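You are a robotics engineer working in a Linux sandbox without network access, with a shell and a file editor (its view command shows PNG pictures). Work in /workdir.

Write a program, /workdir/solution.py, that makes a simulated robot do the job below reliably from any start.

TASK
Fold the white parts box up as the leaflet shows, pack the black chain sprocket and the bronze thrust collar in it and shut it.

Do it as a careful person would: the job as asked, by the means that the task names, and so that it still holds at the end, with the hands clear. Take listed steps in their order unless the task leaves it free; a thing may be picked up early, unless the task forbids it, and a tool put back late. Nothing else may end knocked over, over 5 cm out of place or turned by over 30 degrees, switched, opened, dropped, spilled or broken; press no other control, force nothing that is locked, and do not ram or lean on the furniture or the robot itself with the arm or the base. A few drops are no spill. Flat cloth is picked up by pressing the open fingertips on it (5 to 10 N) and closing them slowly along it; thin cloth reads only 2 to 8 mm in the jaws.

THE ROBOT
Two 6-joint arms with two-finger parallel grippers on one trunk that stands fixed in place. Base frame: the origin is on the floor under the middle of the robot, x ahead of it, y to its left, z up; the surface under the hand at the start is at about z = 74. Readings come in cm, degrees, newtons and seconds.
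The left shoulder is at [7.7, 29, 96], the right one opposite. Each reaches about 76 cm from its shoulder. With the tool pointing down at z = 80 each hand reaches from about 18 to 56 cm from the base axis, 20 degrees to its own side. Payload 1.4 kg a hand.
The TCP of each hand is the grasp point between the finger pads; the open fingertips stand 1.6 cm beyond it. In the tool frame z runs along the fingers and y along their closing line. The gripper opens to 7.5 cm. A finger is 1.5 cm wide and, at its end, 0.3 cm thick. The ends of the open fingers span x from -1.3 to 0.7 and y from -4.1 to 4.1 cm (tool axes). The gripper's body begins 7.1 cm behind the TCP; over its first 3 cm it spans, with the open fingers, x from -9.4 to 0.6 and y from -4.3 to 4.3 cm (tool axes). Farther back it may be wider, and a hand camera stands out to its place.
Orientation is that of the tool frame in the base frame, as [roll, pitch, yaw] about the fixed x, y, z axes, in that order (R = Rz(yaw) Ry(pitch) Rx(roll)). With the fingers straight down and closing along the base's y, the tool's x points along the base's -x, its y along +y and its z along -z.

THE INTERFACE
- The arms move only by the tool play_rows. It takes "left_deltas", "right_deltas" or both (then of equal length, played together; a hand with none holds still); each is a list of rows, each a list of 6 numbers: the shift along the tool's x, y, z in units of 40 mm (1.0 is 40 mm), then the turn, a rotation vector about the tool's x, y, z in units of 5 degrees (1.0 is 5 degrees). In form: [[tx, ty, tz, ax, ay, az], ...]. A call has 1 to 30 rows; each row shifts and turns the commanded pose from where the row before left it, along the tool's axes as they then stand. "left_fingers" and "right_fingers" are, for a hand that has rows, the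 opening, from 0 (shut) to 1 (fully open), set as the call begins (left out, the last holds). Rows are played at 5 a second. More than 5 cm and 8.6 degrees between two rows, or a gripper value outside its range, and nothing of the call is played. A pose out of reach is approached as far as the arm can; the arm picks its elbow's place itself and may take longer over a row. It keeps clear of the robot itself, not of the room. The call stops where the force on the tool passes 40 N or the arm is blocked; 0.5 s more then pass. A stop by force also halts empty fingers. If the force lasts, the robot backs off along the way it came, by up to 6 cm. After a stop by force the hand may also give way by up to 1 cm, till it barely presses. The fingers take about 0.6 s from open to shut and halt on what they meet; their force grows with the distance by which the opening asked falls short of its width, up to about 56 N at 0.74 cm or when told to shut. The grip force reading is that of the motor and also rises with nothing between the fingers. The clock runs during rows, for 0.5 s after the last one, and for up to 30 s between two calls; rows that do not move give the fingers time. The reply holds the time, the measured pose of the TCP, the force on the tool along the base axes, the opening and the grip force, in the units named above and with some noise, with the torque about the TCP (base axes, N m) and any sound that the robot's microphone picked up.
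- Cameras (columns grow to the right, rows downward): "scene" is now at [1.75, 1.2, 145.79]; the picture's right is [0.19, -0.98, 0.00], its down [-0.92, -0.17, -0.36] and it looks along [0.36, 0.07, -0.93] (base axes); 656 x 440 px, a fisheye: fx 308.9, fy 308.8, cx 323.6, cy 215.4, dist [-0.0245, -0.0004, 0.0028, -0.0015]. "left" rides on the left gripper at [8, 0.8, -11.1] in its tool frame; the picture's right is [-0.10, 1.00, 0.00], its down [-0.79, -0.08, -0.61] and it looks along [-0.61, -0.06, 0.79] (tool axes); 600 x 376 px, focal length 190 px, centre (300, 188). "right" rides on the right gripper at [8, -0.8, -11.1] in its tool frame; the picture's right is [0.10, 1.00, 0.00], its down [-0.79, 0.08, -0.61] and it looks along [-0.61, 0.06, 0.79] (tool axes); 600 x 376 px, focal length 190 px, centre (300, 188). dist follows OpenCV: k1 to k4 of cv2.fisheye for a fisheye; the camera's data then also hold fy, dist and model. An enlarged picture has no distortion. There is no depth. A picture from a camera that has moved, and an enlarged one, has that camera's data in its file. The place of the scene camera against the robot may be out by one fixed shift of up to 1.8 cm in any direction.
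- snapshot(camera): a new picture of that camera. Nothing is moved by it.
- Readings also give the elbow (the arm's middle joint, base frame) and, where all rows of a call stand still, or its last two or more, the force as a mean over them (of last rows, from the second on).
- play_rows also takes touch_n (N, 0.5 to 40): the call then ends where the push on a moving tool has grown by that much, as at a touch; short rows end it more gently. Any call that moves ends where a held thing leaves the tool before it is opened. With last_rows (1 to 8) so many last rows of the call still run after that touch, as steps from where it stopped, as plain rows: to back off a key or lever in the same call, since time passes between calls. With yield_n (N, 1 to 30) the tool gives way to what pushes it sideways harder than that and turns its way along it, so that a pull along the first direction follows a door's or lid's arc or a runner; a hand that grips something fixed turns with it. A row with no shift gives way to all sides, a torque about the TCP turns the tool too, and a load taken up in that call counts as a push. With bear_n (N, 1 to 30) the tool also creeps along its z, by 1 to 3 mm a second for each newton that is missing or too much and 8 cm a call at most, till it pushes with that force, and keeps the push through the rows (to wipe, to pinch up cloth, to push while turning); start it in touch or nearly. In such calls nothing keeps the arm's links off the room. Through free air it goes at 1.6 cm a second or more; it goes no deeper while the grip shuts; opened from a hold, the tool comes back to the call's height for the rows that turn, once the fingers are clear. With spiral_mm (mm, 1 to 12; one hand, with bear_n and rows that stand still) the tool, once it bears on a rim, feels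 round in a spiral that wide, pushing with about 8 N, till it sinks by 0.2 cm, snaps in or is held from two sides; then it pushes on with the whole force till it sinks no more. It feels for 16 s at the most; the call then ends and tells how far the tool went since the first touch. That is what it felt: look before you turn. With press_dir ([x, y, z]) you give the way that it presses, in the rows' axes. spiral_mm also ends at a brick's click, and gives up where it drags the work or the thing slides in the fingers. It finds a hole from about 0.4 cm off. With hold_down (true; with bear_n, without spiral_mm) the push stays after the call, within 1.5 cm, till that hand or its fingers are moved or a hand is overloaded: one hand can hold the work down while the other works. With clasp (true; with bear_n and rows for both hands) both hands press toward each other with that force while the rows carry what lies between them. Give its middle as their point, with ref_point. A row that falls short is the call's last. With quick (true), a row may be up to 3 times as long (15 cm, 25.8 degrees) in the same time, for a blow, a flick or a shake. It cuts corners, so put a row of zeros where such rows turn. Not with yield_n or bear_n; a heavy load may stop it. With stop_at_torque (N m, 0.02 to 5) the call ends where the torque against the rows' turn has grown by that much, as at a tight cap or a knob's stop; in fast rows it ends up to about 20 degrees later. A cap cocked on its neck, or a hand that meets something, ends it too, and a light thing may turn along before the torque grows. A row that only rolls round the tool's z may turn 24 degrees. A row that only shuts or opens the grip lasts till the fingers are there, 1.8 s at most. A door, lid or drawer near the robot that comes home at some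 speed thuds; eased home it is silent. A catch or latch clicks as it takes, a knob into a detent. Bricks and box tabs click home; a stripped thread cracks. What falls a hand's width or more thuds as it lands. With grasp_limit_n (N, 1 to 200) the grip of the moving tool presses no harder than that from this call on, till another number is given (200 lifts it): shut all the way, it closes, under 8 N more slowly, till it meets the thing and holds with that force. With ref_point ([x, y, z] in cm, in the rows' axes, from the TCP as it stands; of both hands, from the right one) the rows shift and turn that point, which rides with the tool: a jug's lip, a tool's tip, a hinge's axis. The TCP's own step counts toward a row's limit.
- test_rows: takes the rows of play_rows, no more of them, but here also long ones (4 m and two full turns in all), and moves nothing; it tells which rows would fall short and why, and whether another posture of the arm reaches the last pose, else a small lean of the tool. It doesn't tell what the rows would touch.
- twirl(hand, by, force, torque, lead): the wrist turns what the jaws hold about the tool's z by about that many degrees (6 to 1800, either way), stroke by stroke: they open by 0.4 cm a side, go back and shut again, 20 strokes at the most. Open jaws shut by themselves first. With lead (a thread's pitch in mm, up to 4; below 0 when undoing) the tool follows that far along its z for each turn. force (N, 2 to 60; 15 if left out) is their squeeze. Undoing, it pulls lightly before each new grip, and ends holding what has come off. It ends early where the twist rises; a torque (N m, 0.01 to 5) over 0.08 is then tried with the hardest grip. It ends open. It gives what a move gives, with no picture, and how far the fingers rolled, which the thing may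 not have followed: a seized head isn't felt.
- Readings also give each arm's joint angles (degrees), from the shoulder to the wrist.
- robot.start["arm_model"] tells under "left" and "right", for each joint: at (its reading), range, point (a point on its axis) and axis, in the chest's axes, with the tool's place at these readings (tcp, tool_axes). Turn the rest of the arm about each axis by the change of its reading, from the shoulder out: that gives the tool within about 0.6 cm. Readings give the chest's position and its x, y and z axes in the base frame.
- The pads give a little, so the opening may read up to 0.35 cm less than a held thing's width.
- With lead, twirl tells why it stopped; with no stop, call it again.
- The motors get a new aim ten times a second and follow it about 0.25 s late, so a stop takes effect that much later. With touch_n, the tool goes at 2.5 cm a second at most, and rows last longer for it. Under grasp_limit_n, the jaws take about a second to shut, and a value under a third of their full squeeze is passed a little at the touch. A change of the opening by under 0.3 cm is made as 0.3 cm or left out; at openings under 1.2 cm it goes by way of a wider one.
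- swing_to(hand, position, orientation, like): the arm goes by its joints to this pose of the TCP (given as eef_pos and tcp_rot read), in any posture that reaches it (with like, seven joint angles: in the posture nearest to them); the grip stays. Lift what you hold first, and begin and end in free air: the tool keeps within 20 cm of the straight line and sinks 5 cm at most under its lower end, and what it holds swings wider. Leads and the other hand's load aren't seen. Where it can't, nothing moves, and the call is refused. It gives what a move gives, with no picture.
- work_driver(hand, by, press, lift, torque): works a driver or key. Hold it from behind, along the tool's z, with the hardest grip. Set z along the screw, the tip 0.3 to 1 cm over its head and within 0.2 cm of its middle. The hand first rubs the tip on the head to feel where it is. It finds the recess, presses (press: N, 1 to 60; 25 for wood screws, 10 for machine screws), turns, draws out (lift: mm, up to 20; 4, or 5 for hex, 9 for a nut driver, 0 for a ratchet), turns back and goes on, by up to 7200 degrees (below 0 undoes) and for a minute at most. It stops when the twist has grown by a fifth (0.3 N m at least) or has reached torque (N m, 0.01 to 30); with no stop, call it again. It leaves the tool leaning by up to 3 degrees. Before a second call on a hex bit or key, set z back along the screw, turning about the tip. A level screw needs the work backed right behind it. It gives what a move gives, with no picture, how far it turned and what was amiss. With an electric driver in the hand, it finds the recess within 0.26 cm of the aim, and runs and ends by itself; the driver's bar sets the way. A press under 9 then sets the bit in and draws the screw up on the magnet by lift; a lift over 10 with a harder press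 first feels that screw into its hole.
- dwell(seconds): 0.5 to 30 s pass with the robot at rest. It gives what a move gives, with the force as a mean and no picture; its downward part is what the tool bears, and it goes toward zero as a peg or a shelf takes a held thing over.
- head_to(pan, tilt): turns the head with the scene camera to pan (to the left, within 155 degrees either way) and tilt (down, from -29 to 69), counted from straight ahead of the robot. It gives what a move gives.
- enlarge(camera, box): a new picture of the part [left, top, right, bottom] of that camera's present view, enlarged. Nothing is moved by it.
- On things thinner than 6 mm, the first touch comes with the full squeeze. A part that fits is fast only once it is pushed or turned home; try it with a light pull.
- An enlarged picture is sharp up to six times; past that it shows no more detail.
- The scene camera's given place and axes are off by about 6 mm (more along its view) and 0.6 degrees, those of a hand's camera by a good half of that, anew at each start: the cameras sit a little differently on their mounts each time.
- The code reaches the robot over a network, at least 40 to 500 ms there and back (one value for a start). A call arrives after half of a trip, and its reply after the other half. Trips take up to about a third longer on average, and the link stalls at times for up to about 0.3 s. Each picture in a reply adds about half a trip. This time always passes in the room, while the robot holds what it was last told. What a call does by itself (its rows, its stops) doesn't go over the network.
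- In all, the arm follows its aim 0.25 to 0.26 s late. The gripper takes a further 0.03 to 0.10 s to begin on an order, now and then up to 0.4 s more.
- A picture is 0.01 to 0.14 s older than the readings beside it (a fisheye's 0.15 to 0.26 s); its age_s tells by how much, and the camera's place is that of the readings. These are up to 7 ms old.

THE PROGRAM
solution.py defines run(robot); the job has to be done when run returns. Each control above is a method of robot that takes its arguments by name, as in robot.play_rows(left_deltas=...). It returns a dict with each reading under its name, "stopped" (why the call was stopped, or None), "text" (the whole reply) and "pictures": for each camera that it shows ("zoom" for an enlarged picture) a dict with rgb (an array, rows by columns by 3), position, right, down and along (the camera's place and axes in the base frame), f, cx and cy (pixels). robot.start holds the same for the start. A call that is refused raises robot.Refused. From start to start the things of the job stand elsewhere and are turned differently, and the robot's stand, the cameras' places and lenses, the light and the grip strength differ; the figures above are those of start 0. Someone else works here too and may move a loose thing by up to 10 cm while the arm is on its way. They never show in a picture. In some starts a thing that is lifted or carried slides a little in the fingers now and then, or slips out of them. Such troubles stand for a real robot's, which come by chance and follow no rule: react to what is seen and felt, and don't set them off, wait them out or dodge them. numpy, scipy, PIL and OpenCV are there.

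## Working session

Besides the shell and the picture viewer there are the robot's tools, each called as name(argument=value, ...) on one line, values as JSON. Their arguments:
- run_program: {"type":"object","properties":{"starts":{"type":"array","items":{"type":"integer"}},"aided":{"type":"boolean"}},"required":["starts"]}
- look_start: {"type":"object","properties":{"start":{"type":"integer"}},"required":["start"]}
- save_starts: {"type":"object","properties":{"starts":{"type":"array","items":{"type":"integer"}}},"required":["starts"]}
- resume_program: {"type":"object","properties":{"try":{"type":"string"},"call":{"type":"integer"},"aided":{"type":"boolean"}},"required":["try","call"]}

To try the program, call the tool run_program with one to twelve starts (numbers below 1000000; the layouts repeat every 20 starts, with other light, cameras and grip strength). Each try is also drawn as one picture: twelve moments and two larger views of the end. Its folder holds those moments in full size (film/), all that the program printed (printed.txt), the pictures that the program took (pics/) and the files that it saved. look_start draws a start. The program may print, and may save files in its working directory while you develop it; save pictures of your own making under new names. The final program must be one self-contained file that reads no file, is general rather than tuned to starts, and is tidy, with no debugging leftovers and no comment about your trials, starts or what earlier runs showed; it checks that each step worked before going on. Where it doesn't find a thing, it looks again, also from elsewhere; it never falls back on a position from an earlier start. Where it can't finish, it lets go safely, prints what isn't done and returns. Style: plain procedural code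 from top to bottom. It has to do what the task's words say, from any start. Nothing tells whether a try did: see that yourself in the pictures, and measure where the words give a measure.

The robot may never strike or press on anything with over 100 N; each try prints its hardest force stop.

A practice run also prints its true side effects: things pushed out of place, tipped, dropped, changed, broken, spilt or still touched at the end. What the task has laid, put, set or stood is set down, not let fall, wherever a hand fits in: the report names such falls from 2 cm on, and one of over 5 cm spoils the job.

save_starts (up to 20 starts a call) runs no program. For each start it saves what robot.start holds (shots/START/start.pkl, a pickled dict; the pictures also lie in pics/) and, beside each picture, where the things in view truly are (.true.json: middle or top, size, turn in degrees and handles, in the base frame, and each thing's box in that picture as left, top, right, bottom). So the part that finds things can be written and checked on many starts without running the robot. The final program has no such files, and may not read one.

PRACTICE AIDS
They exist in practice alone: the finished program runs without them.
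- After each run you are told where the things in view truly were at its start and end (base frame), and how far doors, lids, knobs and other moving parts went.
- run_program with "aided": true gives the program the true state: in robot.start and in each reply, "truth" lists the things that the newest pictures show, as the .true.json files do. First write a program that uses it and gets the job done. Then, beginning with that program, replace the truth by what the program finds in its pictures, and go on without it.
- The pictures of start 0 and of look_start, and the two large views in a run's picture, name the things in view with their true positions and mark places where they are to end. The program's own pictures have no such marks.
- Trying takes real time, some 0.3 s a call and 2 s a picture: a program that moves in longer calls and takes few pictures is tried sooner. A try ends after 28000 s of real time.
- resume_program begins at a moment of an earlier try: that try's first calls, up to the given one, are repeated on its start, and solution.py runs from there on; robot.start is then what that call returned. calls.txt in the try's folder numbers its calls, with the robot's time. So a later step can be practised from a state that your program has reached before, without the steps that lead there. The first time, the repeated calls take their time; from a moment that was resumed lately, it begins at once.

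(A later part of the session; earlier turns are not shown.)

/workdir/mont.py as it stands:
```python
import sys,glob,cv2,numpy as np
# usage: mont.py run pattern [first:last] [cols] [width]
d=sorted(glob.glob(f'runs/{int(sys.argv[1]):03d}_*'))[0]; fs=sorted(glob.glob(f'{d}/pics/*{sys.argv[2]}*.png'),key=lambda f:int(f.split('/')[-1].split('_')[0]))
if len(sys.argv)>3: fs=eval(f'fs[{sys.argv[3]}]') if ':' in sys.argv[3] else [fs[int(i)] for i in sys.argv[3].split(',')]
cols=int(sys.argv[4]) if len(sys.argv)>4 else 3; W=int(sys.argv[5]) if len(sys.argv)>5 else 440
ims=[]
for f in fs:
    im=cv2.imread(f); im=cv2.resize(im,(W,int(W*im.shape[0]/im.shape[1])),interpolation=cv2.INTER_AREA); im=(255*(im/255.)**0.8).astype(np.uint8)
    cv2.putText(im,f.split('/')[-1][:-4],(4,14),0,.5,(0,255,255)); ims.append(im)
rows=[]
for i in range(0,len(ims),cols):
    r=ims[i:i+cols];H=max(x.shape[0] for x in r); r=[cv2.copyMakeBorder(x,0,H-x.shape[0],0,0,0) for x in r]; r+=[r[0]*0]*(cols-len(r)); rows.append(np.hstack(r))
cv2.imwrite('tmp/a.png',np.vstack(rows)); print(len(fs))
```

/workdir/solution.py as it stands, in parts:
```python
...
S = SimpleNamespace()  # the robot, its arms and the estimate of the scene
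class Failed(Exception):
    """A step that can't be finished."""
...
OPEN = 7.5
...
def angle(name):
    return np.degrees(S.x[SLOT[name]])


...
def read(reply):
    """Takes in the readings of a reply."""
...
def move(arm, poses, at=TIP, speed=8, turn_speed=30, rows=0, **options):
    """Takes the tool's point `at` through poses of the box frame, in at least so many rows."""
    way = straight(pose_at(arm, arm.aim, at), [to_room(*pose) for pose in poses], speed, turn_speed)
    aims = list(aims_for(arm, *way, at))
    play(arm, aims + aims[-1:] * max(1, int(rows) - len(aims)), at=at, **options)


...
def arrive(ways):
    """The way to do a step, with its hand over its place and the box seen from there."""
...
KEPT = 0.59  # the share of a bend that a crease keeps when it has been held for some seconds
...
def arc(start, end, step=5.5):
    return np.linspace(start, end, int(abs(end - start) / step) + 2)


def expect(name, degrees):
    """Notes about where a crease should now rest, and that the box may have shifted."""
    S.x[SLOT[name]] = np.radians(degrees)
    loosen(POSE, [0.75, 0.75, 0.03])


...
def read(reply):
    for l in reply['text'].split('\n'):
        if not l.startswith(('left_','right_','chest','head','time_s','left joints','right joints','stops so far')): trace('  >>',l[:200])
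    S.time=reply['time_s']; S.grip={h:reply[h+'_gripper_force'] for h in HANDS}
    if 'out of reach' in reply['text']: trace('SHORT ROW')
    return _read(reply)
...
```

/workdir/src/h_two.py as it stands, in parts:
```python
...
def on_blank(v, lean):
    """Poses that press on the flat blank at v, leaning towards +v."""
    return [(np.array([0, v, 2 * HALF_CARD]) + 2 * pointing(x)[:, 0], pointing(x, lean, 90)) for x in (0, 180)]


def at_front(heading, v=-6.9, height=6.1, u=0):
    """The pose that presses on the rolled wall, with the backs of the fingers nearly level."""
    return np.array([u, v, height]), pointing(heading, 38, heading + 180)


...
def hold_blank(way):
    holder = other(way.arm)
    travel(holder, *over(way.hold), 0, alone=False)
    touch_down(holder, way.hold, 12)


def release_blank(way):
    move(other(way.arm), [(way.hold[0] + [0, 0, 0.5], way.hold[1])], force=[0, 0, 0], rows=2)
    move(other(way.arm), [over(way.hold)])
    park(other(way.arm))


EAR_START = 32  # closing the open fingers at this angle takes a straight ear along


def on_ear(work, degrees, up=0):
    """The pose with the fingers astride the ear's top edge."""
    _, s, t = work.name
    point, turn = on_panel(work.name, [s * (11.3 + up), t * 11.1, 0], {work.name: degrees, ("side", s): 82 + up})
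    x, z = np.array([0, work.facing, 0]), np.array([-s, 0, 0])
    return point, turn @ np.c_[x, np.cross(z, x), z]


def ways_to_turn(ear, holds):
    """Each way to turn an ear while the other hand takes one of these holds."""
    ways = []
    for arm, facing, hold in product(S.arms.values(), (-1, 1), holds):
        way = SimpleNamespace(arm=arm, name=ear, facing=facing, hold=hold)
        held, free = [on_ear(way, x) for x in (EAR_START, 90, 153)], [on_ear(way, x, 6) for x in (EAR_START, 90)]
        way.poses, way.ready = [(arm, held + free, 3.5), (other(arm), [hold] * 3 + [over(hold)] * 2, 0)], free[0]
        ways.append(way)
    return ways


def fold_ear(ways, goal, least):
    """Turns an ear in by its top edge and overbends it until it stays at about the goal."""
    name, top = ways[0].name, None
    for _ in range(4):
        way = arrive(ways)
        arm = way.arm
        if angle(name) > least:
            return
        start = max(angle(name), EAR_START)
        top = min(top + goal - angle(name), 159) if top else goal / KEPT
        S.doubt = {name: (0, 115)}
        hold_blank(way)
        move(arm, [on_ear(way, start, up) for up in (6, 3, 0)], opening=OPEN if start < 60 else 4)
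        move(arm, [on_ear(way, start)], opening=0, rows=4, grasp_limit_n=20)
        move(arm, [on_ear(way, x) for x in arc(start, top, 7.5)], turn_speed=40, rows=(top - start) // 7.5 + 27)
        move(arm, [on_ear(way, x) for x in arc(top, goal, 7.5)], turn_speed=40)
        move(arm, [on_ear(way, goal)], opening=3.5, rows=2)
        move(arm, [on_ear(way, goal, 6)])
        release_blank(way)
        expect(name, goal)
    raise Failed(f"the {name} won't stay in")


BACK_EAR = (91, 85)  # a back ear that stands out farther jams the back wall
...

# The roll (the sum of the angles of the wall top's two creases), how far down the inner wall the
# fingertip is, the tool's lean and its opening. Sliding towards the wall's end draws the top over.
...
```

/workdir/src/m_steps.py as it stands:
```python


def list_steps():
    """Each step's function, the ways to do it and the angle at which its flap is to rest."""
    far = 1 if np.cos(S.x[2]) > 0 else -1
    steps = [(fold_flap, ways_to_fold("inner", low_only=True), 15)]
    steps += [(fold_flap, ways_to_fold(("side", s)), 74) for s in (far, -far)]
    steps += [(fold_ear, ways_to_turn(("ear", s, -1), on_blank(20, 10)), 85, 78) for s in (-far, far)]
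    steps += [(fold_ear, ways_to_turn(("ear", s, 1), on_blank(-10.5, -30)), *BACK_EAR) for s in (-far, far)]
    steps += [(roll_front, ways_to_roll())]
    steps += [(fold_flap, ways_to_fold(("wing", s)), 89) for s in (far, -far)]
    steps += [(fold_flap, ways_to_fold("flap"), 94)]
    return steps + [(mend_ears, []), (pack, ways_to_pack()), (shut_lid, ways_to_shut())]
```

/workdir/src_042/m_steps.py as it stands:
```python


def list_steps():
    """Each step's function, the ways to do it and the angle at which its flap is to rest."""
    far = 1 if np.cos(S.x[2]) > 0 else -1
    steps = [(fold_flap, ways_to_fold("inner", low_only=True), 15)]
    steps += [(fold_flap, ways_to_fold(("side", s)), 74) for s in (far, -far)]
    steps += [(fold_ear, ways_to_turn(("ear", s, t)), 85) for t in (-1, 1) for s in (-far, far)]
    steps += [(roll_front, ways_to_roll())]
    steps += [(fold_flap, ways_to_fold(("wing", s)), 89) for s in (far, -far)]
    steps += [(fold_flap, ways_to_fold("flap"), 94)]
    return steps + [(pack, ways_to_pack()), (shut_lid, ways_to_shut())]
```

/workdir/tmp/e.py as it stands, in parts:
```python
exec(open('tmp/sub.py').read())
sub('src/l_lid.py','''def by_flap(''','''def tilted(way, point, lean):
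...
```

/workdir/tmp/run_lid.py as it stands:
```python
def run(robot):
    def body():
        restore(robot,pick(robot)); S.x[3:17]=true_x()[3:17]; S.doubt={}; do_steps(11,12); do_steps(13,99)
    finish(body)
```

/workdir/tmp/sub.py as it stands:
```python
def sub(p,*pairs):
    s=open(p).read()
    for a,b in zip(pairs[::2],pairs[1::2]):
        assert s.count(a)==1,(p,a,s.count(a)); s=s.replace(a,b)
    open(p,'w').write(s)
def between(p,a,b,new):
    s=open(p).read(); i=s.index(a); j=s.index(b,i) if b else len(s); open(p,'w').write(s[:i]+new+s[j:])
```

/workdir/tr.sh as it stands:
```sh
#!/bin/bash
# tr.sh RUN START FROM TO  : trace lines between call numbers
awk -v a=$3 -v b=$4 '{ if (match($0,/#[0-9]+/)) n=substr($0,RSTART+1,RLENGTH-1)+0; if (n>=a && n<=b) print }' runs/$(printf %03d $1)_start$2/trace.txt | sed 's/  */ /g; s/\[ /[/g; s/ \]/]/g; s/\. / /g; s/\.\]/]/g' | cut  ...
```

```bash
cd /workdir; ./tr.sh 43 18 423 470 200 | cut -c1-200
```

```text
#424 park:3 r [2.6 46.5 23.5] d [0.3 -0 0.2] F [1 -1 -2] op 7.50 g 0 front=90 top=80 inner=99 flap=95 w-=90 e--=90 s+=90 w+=92 e++=70 B[42.4, 9.2, 74.2],165,0
#425 travel:9 l [8 -0 9] d [0.6 0.6 -0.9] F [2 -1 1] op 7.50 g 0 front=90 top=80 inner=99 s-=89 w-=90 e--=90 e-+=84 s+=90 w+=92 e++=70 B[42.4, 9.2, 74.2],165,0
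 look 0 #426 l ok=True 94/0.74 dpose [0.1 0.2] 0.3 {} 0.8s front=90 top=80 inner=99 s-=89 w-=90 e--=90 e-+=84 s+=90 w+=92 e++=70 B[42.4, 9.2, 74.2],165,0
#427 carry:2 l [8 -0 3.2] d [-0.1 0.7 -0.5] F [-1 -0 2] op 5.00 g 0 front=90 top=80 inner=99 s-=89 w-=90 e--=90 e-+=84 s+=90 w+=92 e++=70 B[42.4, 9.2, 74.2],165,0
#428 carry:3 l [8 -0 3.2] d [-0.1 0.8 -0.5] F [-1 1 5] op 0.21 g 54 front=90 top=80 inner=99 s-=89 w-=90 e--=90 e-+=84 s+=90 w+=92 e++=70 B[42.1, 9.3, 74.2],166,0
#429 carry:7 l [8 -0 3.2] d [-0.3 0.5 -0.5] F [-4 -1 -0] op 0.21 g 55 front=90 top=80 inner=99 s-=89 w-=90 e--=90 e-+=84 s+=90 w+=92 e++=70 B[40.9, 9.2, 74.2],158,0
#430 carry:8 l [8 -0 3.2] d [-0.3 0.5 -0.5] F [-4 -0 -2] op 4.01 g 0 front=90 top=80 inner=99 s-=89 w-=90 e--=90 e-+=84 s+=90 w+=92 e++=70 B[40.9, 9.2, 74.2],158,0
== 922 #430 carry [41 9 -3.5] front=90 top=80 inner=99 s-=89 w-=90 e--=90 e-+=84 s+=90 w+=92 e++=70 B[40.9, 9.2, 74.2],158,0
#431 station:23 l [8 -0 9] d [-0.1 0.5 -0.4] F [0 -0 -2] op 4.01 g 0 front=90 top=80 inner=99 s-=89 w-=90 e--=90 e-+=84 s+=90 w+=92 e++=70 B[40.9, 9.2, 74.2],158,0
 look 1 #432 l ok=True 88/0.76 dpose [-0 0.1] -0.1 {} 0.6s front=90 top=80 inner=99 s-=89 w-=90 e--=90 e-+=84 s+=90 w+=92 e++=70 B[40.9, 9.2, 74.2],158,0
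#433 travel:9 l [8 -0 9] d [-0.2 0.6 -0.6] F [-4 3 -1] op 7.50 g 0 front=90 top=80 inner=99 s-=89 w-=90 e--=90 e-+=84 s+=90 w+=92 e++=70 B[40.9, 9.2, 74.2],158,0
 look 2 #434 l ok=True 91/0.65 dpose [0 0.1] -0.2 {} 0.5s front=90 top=80 inner=99 s-=89 w-=90 e--=90 e-+=84 s+=90 w+=92 e++=70 B[40.9, 9.2, 74.2],158,0
#435 carry:2 l [8 -0 3.2] d [-0.2 0.3 -0.5] F [-0 2 3] op 5.00 g 0 front=90 top=80 inner=99 s-=89 w-=90 e--=90 e-+=84 s+=90 w+=92 e++=70 B[40.9, 9.2, 74.2],158,0
#436 carry:3 l [8 -0 3.2] d [-0.3 0.3 -0.6] F [2 1 5] op 0.21 g 55 front=90 top=80 inner=99 s-=89 w-=90 e--=90 e-+=84 s+=90 w+=92 e++=70 B[40.7, 9.3, 74.2],159,0
#437 carry:7 l [8 -0 3.2] d [-0 0.4 -0.5] F [2 -2 0] op 0.21 g 55 front=90 top=80 inner=99 s-=89 w-=90 e--=90 e-+=84 s+=90 w+=92 e++=70 B[40.6, 9.1, 74.2],159,0
#438 carry:8 l [8 -0 3.2] d [0 0.4 -0.5] F [2 -1 0] op 4.01 g 0 front=90 top=80 inner=99 s-=89 w-=90 e--=90 e-+=84 s+=90 w+=92 e++=70 B[40.6, 9.1, 74.2],159,0
== 935 #438 carry [41 9 -3.5] front=90 top=80 inner=99 s-=89 w-=90 e--=90 e-+=84 s+=90 w+=92 e++=70 B[40.6, 9.1, 74.2],159,0
#439 station:23 l [8 -0 9] d [0 0.3 -0.4] F [-1 -0 -3] op 4.01 g 0 front=90 top=80 inner=99 s-=89 w-=90 e--=90 e-+=84 s+=90 w+=92 e++=70 B[40.6, 9.1, 74.2],159,0
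 look 3 #440 l ok=True 98/0.85 dpose [0 0.1] -0.6 {} 0.3s front=90 top=80 inner=99 s-=89 w-=90 e--=90 e-+=84 s+=90 w+=92 e++=70 B[40.6, 9.1, 74.2],159,0
#441 park:3 l [23 -26.3 23.8] d [0.1 0.3 -0.1] F [0 -0 -2] op 4.01 g 0 front=90 top=80 inner=99 flap=95 w-=90 e--=90 e-+=84 s+=90 w+=92 e++=70 B[40.6, 9.1, 74.2],159,0
#442 travel:9 r [-6 10.5 9.9] d [0.2 -0.4 -0.2] F [3 5 -0] op 7.50 g 0 top=80 inner=99 flap=95 s-=89 w-=90 e--=90 e-+=84 s+=90 w+=92 e++=70 B[40.6, 9.1, 74.2],159,0
 look 4 #443 r ok=True 148/0.94 dpose [0 0.3] -0.6 {} 0.3s top=80 inner=99 flap=95 s-=89 w-=90 e--=90 e-+=84 s+=90 w+=92 e++=70 B[40.6, 9.1, 74.2],159,0
#444 travel:6 l [16.9 -20 23.4] d [0.1 0.2 0] F [0 0 -2] op 4.01 g 0 top=80 inner=99 flap=95 s-=89 w-=90 e--=90 e-+=84 s+=90 w+=92 e++=70 B[40.6, 9.1, 74.2],159,0
#445 travel:9 l [0.5 -8.3 8] d [-0.4 0.3 -0.4] F [2 1 2] op 0.00 g 42 front=90 top=80 inner=99 s-=89 w-=90 e--=90 e-+=84 s+=90 e+-=90 e++=70 B[40.6, 9.1, 74.2],159,0
#446 touch_down:2 l [-0 -6.9 7.1] d [-0.3 0.4 -0.3] F [-1 -1 2] op 0.00 g 42 front=90 top=80 inner=99 s-=89 w-=90 e--=90 e-+=84 s+=90 e+-=90 e++=70 B[40.6, 9.1, 74.2],159,0
#447 touch_down:3 l [-0 -6.9 6.1] d [-0.2 0.4 0] F [3 -2 17] op 0.00 g 42 front=90 top=82 inner=98 s-=89 w-=90 e--=91 e-+=84 s+=90 e+-=90 e++=70 B[40.7, 9.2, 74.1],159,0
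#448 fold_ear:12 r [-4.5 7.8 4.3] d [-0.2 -0.2 0.3] F [6 7 0] op 4.00 g 0 front=90 top=83 inner=96 s-=89 w-=90 e--=91 e-+=84 s+=90 e+-=90 e++=70 B[40.7, 9.2, 74.1],159,0
#449 fold_ear:13 r [-4.5 7.8 4.3] d [-0.5 -0.2 0.2] F [-1 -2 3] op 0.23 g 23 front=90 top=83 inner=96 s-=89 w-=90 e--=91 e-+=83 s+=90 e+-=90 e++=70 B[40.7, 9.1, 74.1],159,0
#451 fold_ear:14 r [-6.5 4 4] d [0.5 0.9 0.4] F [-5 -4 4] op 0.49 g 22 front=90 top=84 inner=95 s-=89 w-=90 e--=90 e-+=143 s+=90 e+-=90 e++=70 B[40.7, 9.1, 74.1],159,0
#452 fold_ear:15 r [-4.4 7.3 4.3] d [-0.4 -0 0.2] F [4 6 0] op 0.25 g 16 front=90 top=84 inner=95 s-=89 w-=90 e--=90 e-+=91 s+=90 e+-=90 e++=70 B[40.7, 9.1, 74.1],159,0
#453 fold_ear:16 r [-4.4 7.3 4.3] d [-0.3 -0.1 0.2] F [6 8 -0] op 3.55 g 0 front=90 top=84 inner=95 s-=89 w-=90 e--=90 e-+=84 s+=90 e+-=90 e++=70 B[40.7, 9.1, 74.1],159,0
#454 fold_ear:17 r [-4.2 7.3 9.9] d [-0 0 -0.6] F [-2 -3 -2] op 3.55 g 0 front=90 top=84 inner=95 s-=89 w-=90 e--=90 e-+=84 s+=90 e+-=90 e++=70 B[40.7, 9.1, 74.1],159,0
#455 release_blank:1 l [-0 -6.9 6.6] d [-0.3 0.7 -0.2] F [-1 -1 -3] op 0.00 g 41 front=90 top=84 inner=95 s-=89 w-=90 e--=90 e-+=84 s+=90 e+-=90 e++=70 B[40.7, 9.1, 74.2],159,0
#456 release_blank:2 l [0.5 -8.3 8] d [-0.2 0.5 -0.3] F [-0 2 -2] op 0.00 g 42 front=90 top=84 inner=95 s-=89 w-=90 e--=90 e-+=84 s+=90 e+-=90 e++=70 B[40.7, 9.1, 74.2],159,0
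#457 park:3 l [16.9 -20 23.4] d [-0.3 0.5 0.1] F [-3 -2 2] op 0.00 g 42 front=90 top=84 inner=95 s-=89 w-=90 e--=90 e-+=84 s+=90 e+-=90 e++=70 B[40.7, 9.1, 74.2],159,0
#458 travel:9 r [-6 10.5 9.9] d [-0.3 -0 0.2] F [3 6 1] op 7.50 g 0 top=84 inner=95 flap=95 s-=89 w-=90 e--=90 e-+=84 s+=90 w+=92 e++=70 B[40.7, 9.1, 74.2],159,0
 look 5 #459 r ok=True 148/0.94 dpose [-0 0.3] -0.7 {'top': -3.9, 'inner': 3.9} 1.7s top=84 inner=95 flap=95 s-=89 w-=90 e--=90 e-+=84 s+=90 w+=92 e++=70 B[40.7, 9.1, 74.2],159,0
#460 travel:9 l [0.5 -8.3 8] d [-0.2 0.5 -0.5] F [3 2 1] op 0.00 g 42 front=90 top=84 inner=95 s-=89 w-=90 e--=90 e-+=84 s+=90 e+-=90 e++=70 B[40.7, 9.1, 74.2],159,0
#461 touch_down:2 l [-0 -6.9 7.1] d [-0.4 0.4 -0.3] F [-1 -1 2] op 0.00 g 42 front=90 top=84 inner=95 s-=89 w-=90 e--=90 e-+=84 s+=90 e+-=90 e++=70 B[40.7, 9.1, 74.2],159,0
#462 touch_down:3 l [-0 -6.9 6.1] d [-0.2 0.5 0] F [3 -2 17] op 0.00 g 42 front=90 top=84 inner=95 s-=89 w-=90 e--=90 e-+=84 s+=90 e+-=90 e++=70 B[40.7, 9.2, 74.1],159,0
#463 fold_ear:12 r [-4.5 7.8 4.3] d [-0.3 -0.3 0.1] F [3 4 1] op 4.00 g 0 front=90 top=85 inner=95 s-=89 w-=90 e--=90 e-+=84 s+=90 e+-=90 e++=70 B[40.7, 9.2, 74.1],159,0
#464 fold_ear:13 r [-4.5 7.8 4.3] d [-0.3 -0.2 0.2] F [3 3 1] op 0.23 g 23 front=90 top=85 inner=94 s-=89 w-=90 e--=90 e-+=84 s+=90 e+-=90 e++=70 B[40.7, 9.1, 74.1],159,0
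#464 fold_ear:14 r [-4.5 7.8 4.3] d [-0.3 -0.2 0.2] F [3 3 1] op 0.23 g 23 STOP front=90 top=85 inner=94 s-=89 w-=90 e--=90 e-+=84 s+=90 e+-=90 e++=70 B[40.7, 9.1, 74.1],159,0
== 1002 #464 end front=90 top=85 inner=94 s-=89 w-=90 e--=90 e-+=84 s+=90 e+-=90 e++=70 B[40.7, 9.1, 74.1],159,0
```

```bash
cd /workdir; cat > tmp/e1.py <<'E'
exec(open('tmp/sub.py').read())
between('src/h_two.py','def fold_ear(','# The roll (the sum','''def fold_ear(ways):
    """Turns an ear in by its top edge and overbends it until it stays nearly square to its wall."""
    name, rest = ways[0].name, KEPT * EAR_END
    for _ in range(4):
        way = arrive(ways)
        arm = way.arm
        if angle(name) > EAR_LEAST[name[2]]:
            return
        start = max(angle(name), EAR_START)
        S.doubt = {name: (0, 115)}
        hold_blank(way)
        move(arm, [on_ear(way, start, up) for up in (6, 3, 0)], opening=OPEN if start < 60 else 4)
        move(arm, [on_ear(way, start)], opening=0, rows=4, grasp_limit_n=20)
        move(arm, [on_ear(way, x) for x in arc(start, EAR_END, 7.5)], turn_speed=40, rows=(EAR_END - start) // 7.5 + 27)
        move(arm, [on_ear(way, x) for x in arc(EAR_END, rest, 7.5)], turn_speed=40)
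        move(arm, [on_ear(way, rest)], opening=3.5, rows=2)
        move(arm, [on_ear(way, rest, 6)])
        release_blank(way)
        expect(name, rest)
    raise Failed(f"the {name} won't stay in")


def mend_ears(_):
    """Turns the back ears in again where they have opened."""
    for ear in (("ear", s, 1) for s in (-1, 1)):
        if angle(ear) < EAR_LEAST[1]:
            fold_ear(ways_to_turn(ear, [at_front(x) for x in (70, 90, 110)]))


''')
sub('src/h_two.py','''EAR_START = 32  # closing the open fingers at this angle takes a straight ear along
''','''EAR_START = 32  # closing the open fingers at this angle takes a straight ear along
EAR_END = 147
EAR_LEAST = {-1: 78, 1: 81}  # front and back; a back ear that stands out farther jams the back wall
''','(EAR_START, 90, 153)','(EAR_START, 90, EAR_END)')
sub('src/m_steps.py','''    steps += [(fold_ear, ways_to_turn(("ear", s, -1), on_blank(20, 10)), 85, 78) for s in (-far, far)]
    steps += [(fold_ear, ways_to_turn(("ear", s, 1), on_blank(-10.5, -30)), *BACK_EAR) for s in (-far, far)]
''','''    steps += [(fold_ear, ways_to_turn(("ear", s, -1), on_blank(20, 10))) for s in (-far, far)]
    steps += [(fold_ear, ways_to_turn(("ear", s, 1), on_blank(-10.5, -30))) for s in (-far, far)]
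''')
E
python3 tmp/e1.py; (python3 ck.py 41:18:11; cat tmp/run_lid.py) | ./b.sh; python3 -c "import ast;ast.parse(open('solution.py').read())"
```

```text
call 423 runs/041_start18/ck_11.pkl
```

resume_program(try="041_start18", call=423, aided=true)

```text
start 18: the program ran to its end; ended at 1088 s after 80 calls; force stops 0; side effects: order box flap is still touched; picture: runs/044_start18/film.png
truly, at the start (base frame, cm): white parts box middle [28.8, 29.9, 74.1], turned -160.0 degrees; black chain sprocket middle [38.2, -8.7, 74.8], turned 78.0 degrees; white parts box inside top [28.9, 29.7, 74.3], turned -160.0 degrees; bronze thrust collar middle [50.9, -7.2, 74.8], turned -3.0 degrees; white parts box back wall middle [32.3, 20.1, 74.1], turned to -0.0 degrees (shut 90.0, open 0.0); white parts box right side middle [19.0, 26.4, 74.1], turned to -0.0 degrees (shut 90.0, open 0.0); white parts box left side middle [38.7, 33.4, 74.1], turned to -0.0 degrees (shut 90.0, open 0.0); white parts box right back ear middle [22.5, 16.7, 74.1], turned to 0.0 degrees (shut 90.0, open 0.0); white parts box left back ear middle [42.1, 23.7, 74.1], turned to 0.0 degrees (shut 90.0, open 0.0); white parts box front wall middle [25.3, 39.7, 74.1], turned to -0.0 degrees (shut 90.0, open 0.0); white parts box wall top middle [24.3, 42.6, 74.1], turned to -0.0 degrees (shut 90.0, open 0.0); white parts box left front ear middle [35.2, 43.0, 74.1], turned to -0.0 degrees (shut 90.0, open 0.0); white parts box lid middle [35.7, 10.7, 74.1], turned to 0.0 degrees (shut 90.0, open 0.0); white parts box inner wall middle [23.3, 45.5, 74.1], turned to -0.0 degrees (shut 90.0, open 0.0); white parts box right lid wing middle [27.0, 7.3, 74.1], turned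 to 0.0 degrees (shut 90.0, open 0.0); white parts box left lid wing middle [44.5, 13.6, 74.1], turned to 0.0 degrees (shut 90.0, open 0.0)
truly, at the end (base frame, cm): white parts box middle [37.5, 19.0, 74.2], turned -155.0 degrees; white parts box inside top [37.6, 18.8, 74.3], turned -155.0 degrees; white parts box lid flap middle [34.4, 25.8, 83.5], turned to 44.0 degrees (shut 90.0, open 0.0); white parts box lid middle [38.0, 17.8, 82.1], turned to 74.3 degrees (shut 90.0, open 0.0); white parts box wall top middle [34.4, 25.6, 79.7], turned to 89.4 degrees (shut 90.0, open 0.0); white parts box right lid wing middle [31.2, 15.7, 80.2], turned to 92.4 degrees (shut 90.0, open 0.0); white parts box front wall middle [34.3, 25.9, 76.9], turned to 89.5 degrees (shut 90.0, open 0.0); white parts box right back ear middle [36.3, 10.3, 76.9], turned to 89.3 degrees (shut 90.0, open 0.0); white parts box inner wall middle [34.6, 25.3, 76.9], turned to 89.8 degrees (shut 90.0, open 0.0); white parts box right front ear middle [30.1, 23.6, 76.9], turned to 89.6 degrees (shut 90.0, open 0.0); white parts box back wall middle [40.8, 11.8, 76.9], turned to 85.9 degrees (shut 90.0, open 0.0); white parts box right side middle [30.5, 15.8, 76.9], turned to 89.2 degrees (shut 90.0, open 0.0); white parts box left back ear middle [44.9, 14.3, 76.9], turned to 89.3 degrees (shut 90.0, open 0.0); white parts box left lid wing middle [44.2, 21.7, 80.2], turned to 90.0 degrees (shut 90.0, open 0.0); white parts box left side middle [44.5, 22.2, 76.9], turned to 89.2 degrees (shut 90.0, open 0.0); box leaflet middle [69.1, 24.6, 87.3], turned -79.0 degrees
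truly, parts that move: white parts box back wall turns from 90 (shut) to 0 (open) degrees: -0 at the start, -1 to 90.5 on the way, 85.9 at the end; white parts box right side turns from 90 (shut) to 0 (open) degrees: -0 at the start, -0 to 90.5 on the way, 89.2 at the end; white parts box left side turns from 90 (shut) to 0 (open) degrees: -0 at the start, -0 to 89.2 on the way, 89.2 at the end; white parts box right back ear turns from 90 (shut) to 0 (open) degrees: 0 at the start, 0 to 147.3 on the way, 89.3 at the end; white parts box left back ear turns from 90 (shut) to 0 (open) degrees: 0 at the start, 0 to 90 on the way, 89.3 at the end; white parts box front wall turns from 90 (shut) to 0 (open) degrees: -0 at the start, -0 to 90.5 on the way, 89.5 at the end; white parts box wall top turns from 90 (shut) to 0 (open) degrees: -0 at the start, -0 to 89.6 on the way, 89.4 at the end; white parts box left front ear turns from 90 (shut) to 0 (open) degrees: -0 at the start, -0 to 89.6 on the way, 89.6 at the end
1088 #503 end front=90 top=89 inner=90 back=86 lid=74 flap=44 s-=89 w-=90 e-+=89 s+=89 w+=92 e+-=90 e++=89 B[37.5, 19.0, 74.2],-155,0
real 643
```

```bash
cd /workdir; ./tr.sh 44 18 450 510 260 | sed 's/front=[0-9]* //; s/ s-=[0-9]*//; s/ s+=[0-9]*//; s/ e--=[0-9]*//; s/ e+-=[0-9]*//; s/top=[0-9]* inner=[0-9]* //' | cut -c1-190; python3 mont.py 44 zoom "-9:" 3 450 | tail -1
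```

```text
#450 travel:9 r [6 10.5 9.9] d [0.1 0.1 -0.6] F [-7 -1 0] op 7.46 g 0 flap=95 w-=90 e-+=84 w+=92 e++=88 B[43.3, 5.6, 74.2],-155,0
 look 3 #451 r ok=True 132/0.94 dpose [0.1 0.2] 0.1 {} 1.9s flap=95 w-=90 e-+=84 w+=92 e++=88 B[43.3, 5.6, 74.2],-155,0
== 974 #451 fold_ear flap=95 w-=90 e-+=84 w+=92 e++=88 B[43.3, 5.6, 74.2],-155,0
== 974 #451 CHECKPOINT 12 flap=95 w-=90 e-+=84 w+=92 e++=88 B[43.3, 5.6, 74.2],-155,0
#452 park:3 r [28.6 30.6 23.5] d [-0.1 -0.3 0.2] F [-3 1 2] op 7.46 g 0 flap=95 w-=90 w+=92 e++=88 B[43.3, 5.6, 74.2],-155,0
#454 travel:9 l [8 0 9] d [0 0.7 -0.2] F [2 -7 0] op 7.50 g 0 flap=95 w-=90 e-+=84 w+=92 e++=88 B[43.3, 5.6, 74.2],-155,0
 look 4 #455 l ok=True 111/0.88 dpose [0.1 0.3] 0.0 {} 0.6s flap=95 w-=90 e-+=84 w+=92 e++=88 B[43.3, 5.6, 74.2],-155,0
#456 carry:2 l [8 0 3.2] d [0.1 0.7 -0.3] F [-1 1 2] op 5.00 g 0 flap=95 w-=90 e-+=84 w+=92 e++=88 B[43.3, 5.6, 74.2],-155,0
#457 carry:3 l [8 0 3.2] d [0.1 0.7 -0.4] F [0 -1 4] op 0.21 g 55 flap=95 w-=90 e-+=84 w+=92 e++=88 B[43.0, 5.4, 74.1],-155,0
#458 carry:7 l [8 0 3.2] d [-0.1 1 -0.4] F [-2 4 -0] op 0.21 g 55 flap=95 w-=90 e-+=84 w+=92 e++=88 B[37.8, 17.4, 74.1],-155,0
#459 carry:8 l [8 0 3.2] d [-0 0.6 -0.5] F [-1 4 -2] op 4.01 g 0 flap=95 w-=90 e-+=84 w+=92 e++=88 B[37.8, 17.4, 74.2],-155,0
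== 1000 #459 carry [38 18 -2.7] flap=95 w-=90 e-+=84 w+=92 e++=88 B[37.8, 17.4, 74.2],-155,0
#460 station:23 l [8 0 9] d [0 0.3 -0.3] F [1 -0 -3] op 4.01 g 0 flap=95 w-=90 e-+=84 w+=92 e++=88 B[37.8, 17.4, 74.2],-155,0
 look 5 #461 l ok=True 105/0.91 dpose [0 0.3] -0.3 {} 0.4s flap=95 w-=90 e-+=84 w+=92 e++=88 B[37.8, 17.4, 74.2],-155,0
#462 park:3 l [0.7 -24.3 23.7] d [0.1 0.3 -0.2] F [1 1 -2] op 4.01 g 0 flap=95 e-+=84 w+=92 e++=88 B[37.8, 17.4, 74.2],-155,0
#463 travel:9 r [1.2 20 16] d [0.1 -0.4 0] F [9 2 -2] op 7.46 g 0 flap=95 w-=90 e-+=84 w+=92 e++=88 B[37.8, 17.4, 74.2],-155,0
 look 6 #464 r ok=True 301/0.81 dpose [-0 0.3] -0.1 {} 0.5s flap=95 w-=90 e-+=84 w+=92 e++=88 B[37.8, 17.4, 74.2],-155,0
#465 travel:6 l [-2.8 -17.2 23.4] d [0.2 0.3 -0.1] F [0 -0 -2] op 4.01 g 0 flap=95 w-=90 e-+=84 w+=92 e++=88 B[37.8, 17.4, 74.2],-155,0
#466 travel:9 l [1.2 -8 9] d [0.2 0.4 -0.6] F [-0 -1 3] op 0.00 g 42 flap=95 w-=90 e-+=84 w+=92 e++=88 B[37.8, 17.4, 74.2],-155,0
#467 touch_down:2 l [1.2 -6.9 7.1] d [0.4 0.5 -0.6] F [0 -2 2] op 0.00 g 42 flap=95 w-=90 e-+=84 w+=92 e++=88 B[37.9, 17.4, 74.2],-155,0
#468 touch_down:3 l [1.2 -6.9 6.1] d [0.2 0.7 0.2] F [1 -6 22] op 0.00 g 42 flap=95 w-=90 e-+=84 w+=92 e++=88 B[38.0, 17.2, 74.1],-155,0
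 look 7 #469 r ok=True 300/0.83 dpose [-0.1 0.4] -0.3 {'top': -6.9, 'inner': 6.7} 0.6s flap=95 w-=90 e-+=84 w+=92 e++=88 B[38.0, 17.2, 74.1],-155,0
#472 lift_lid:9 r [1.2 27.3 2.7] d [-0 -0.1 0.1] F [-0 0 3] op 3.96 g 0 flap=95 w-=90 e-+=84 w+=92 e++=88 B[38.0, 17.2, 74.1],-155,0
#473 lift_lid:10 r [1.2 27.3 2.7] d [-0.1 0 0] F [1 -1 5] op 0.24 g 29 flap=95 w-=90 e-+=84 w+=92 e++=88 B[38.0, 17.2, 74.1],-155,0
#474 lift_lid:11 r [1.2 18 17.3] d [-0.2 0.4 -0.1] F [6 7 -1] op 0.23 g 28 back=42 lid=13 flap=86 w-=90 e-+=86 w+=92 e++=88 B[38.0, 17.1, 74.1],-156,0
#475 lift_lid:12 r [1.2 18 17.3] d [-0.2 0.3 -0] F [5 6 -2] op 0.23 g 28 back=42 lid=12 flap=86 w-=90 e-+=86 w+=92 e++=88 B[38.0, 17.1, 74.1],-156,0
#477 lift_lid:14 r [1.2 24.5 10.5] d [0.1 0.4 -0.5] F [-6 -3 -1] op 0.23 g 28 back=21 lid=2 flap=97 w-=90 e-+=84 w+=92 e++=88 B[38.0, 17.1, 74.1],-156,0
#478 lift_lid:15 r [1.2 24.5 10.5] d [0 0.2 -0.6] F [-7 -3 0] op 4.03 g 0 back=15 flap=95 w-=90 e-+=84 w+=92 e++=88 B[38.0, 17.1, 74.1],-156,0
#479 lift_lid:16 r [1.2 20 16] d [-0.2 0 0.2] F [8 1 -3] op 4.03 g 0 back=15 flap=95 w-=90 e-+=84 w+=92 e++=88 B[38.0, 17.1, 74.1],-156,0
 look 8 #480 r ok=True 295/0.80 dpose [-0 0.3] -0.2 {'top': -9.3, 'inner': 9.1} 2.6s back=15 flap=95 w-=90 e-+=84 w+=92 e++=88 B[38.0, 17.1, 74.1],-156,0
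VISION RESET
== 1044 #480 lift_lid lid r back=15 flap=95 w-=90 e-+=84 w+=92 e++=88 B[38.0, 17.1, 74.1],-156,0
== 1044 #480 CHECKPOINT lifted back=15 flap=95 w-=90 e-+=84 w+=92 e++=88 B[38.0, 17.1, 74.1],-156,0
#481 shut_lid:13 r [1.2 24.2 1.1] d [0 0.1 0.2] F [-1 2 2] op 0.00 g 38 back=16 flap=95 w-=90 e-+=84 w+=92 e++=88 B[38.0, 17.1, 74.1],-156,0
#482 shut_lid:15 r [1.2 17 9.3] d [-0.1 0.4 0] F [-4 2 -1] op 0.00 g 39 back=42 lid=10 flap=96 w-=90 e-+=86 w+=92 e++=88 B[38.0, 17.1, 74.1],-156,0
#483 shut_lid:15 r [1.2 11.2 12.5] d [-0.2 0.6 -1] F [0 1 -4] op 0.00 g 39 back=68 lid=9 flap=96 w-=90 e-+=88 w+=92 e++=88 B[38.0, 17.1, 74.1],-156,0
#484 shut_lid:15 r [1.2 6.5 12.6] d [-0.4 0.5 0.1] F [4 2 1] op 0.00 g 38 back=90 lid=10 flap=96 w-=90 e-+=90 w+=92 e++=90 B[38.0, 17.1, 74.1],-156,0
#485 shut_lid:15 r [1.2 1.9 10.8] d [-0.8 1 0.1] F [7 4 1] op 0.00 g 39 back=90 lid=48 flap=95 w-=90 e-+=90 w+=92 e++=90 B[38.0, 17.1, 74.1],-156,0
#486 shut_lid:15 r [1.2 1.4 10.2] d [-0.8 0.8 0.3] F [7 4 1] op 0.00 g 39 back=90 lid=54 flap=95 w-=90 e-+=90 w+=92 e++=90 B[38.0, 17.1, 74.1],-156,0
#488 shut_lid:17 l [1.2 -6.7 6.6] d [0.1 0.5 -0.2] F [0 -1 -2] op 0.00 g 42 back=90 lid=54 flap=95 w-=90 e-+=90 w+=92 e++=90 B[37.9, 17.3, 74.1],-156,0
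#489 shut_lid:18 l [1.2 -9.5 7] d [-0.1 0.6 -0.2] F [0 1 -3] op 0.00 g 42 back=90 lid=52 flap=95 w-=90 e-+=90 w+=92 e++=90 B[37.8, 17.6, 74.1],-156,0
#490 shut_lid:19 r [1.2 0.9 9.1] d [-0.8 0.1 0.9] F [2 1 3] op 0.00 g 38 back=90 lid=58 flap=95 w-=90 e-+=90 w+=92 e++=90 B[37.7, 18.1, 74.1],-156,0
#492 shut_lid:21 l [1.2 -6.5 7] d [0.2 0.3 -0.5] F [-2 -2 -2] op 0.00 g 41 back=90 lid=58 flap=101 w-=90 e-+=90 w+=92 e++=90 B[37.7, 18.1, 74.1],-156,0
#494 shut_lid:23 r [1.2 0.4 7.8] d [-1.4 0.1 2.2] F [1 2 6] op 0.00 g 38 back=90 lid=58 flap=104 w-=90 e-+=90 w+=92 e++=90 B[37.9, 18.8, 74.1],-155,0
#496 shut_lid:25 l [1.2 -12 9] d [0.1 0.5 -0.3] F [-0 2 -3] op 0.00 g 42 back=90 lid=63 flap=88 w-=90 e-+=90 w+=92 e++=90 B[37.9, 19.0, 74.1],-155,0
#497 shut_lid:26 r [1.2 0.1 6.5] d [-1.4 -0.7 2] F [7 4 2] op 0.00 g 38 back=90 lid=71 flap=88 w-=90 e-+=90 w+=92 e++=90 B[37.9, 19.6, 74.1],-155,0
 >> stopped in row 30 (right hand): the arm was blocked (hand on something outside); the commanded pose is now the measured one
#498 shut_lid:27 r [1.2 0.1 5.9] d [-1.2 -0.6 0.5] F [0 1 5] op 0.00 g 39 back=90 lid=89 flap=7 w-=90 e-+=90 w+=92 e++=90 B[37.9, 19.5, 74.1],-155,0
== 1082 #499 CHECKPOINT pressed back=90 lid=88 flap=10 w-=90 e-+=90 w+=92 e++=90 B[37.9, 19.5, 74.1],-155,0
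#500 shut_lid:30 r [1.2 0.1 6.6] d [-0.7 -0.1 0.1] F [-0 -1 -1] op 0.00 g 39 back=88 lid=88 flap=25 w-=90 e-+=90 w+=92 e++=90 B[37.6, 19.1, 74.1],-155,0
#501 shut_lid:31 r [1.2 0.6 8.5] d [0.3 0 -0.9] F [-0 -1 -2] op 0.00 g 39 back=87 lid=80 flap=33 w-=90 e-+=89 w+=92 e++=89 B[37.5, 19.0, 74.1],-155,0
#502 shut_lid:32 r [1.2 2 10.8] d [1 0.2 -1.8] F [-1 -2 -2] op 0.00 g 39 back=86 lid=74 flap=44 w-=90 e-+=89 w+=92 e++=89 B[37.5, 19.0, 74.2],-155,0
== 1088 #503 shut_lid back=86 lid=74 flap=44 w-=90 e-+=89 w+=92 e++=89 B[37.5, 19.0, 74.2],-155,0
== 1088 #503 CHECKPOINT 14 back=86 lid=74 flap=44 w-=90 e-+=89 w+=92 e++=89 B[37.5, 19.0, 74.2],-155,0
== 1088 #503 end back=86 lid=74 flap=44 w-=90 e-+=89 w+=92 e++=89 B[37.5, 19.0, 74.2],-155,0
8
```

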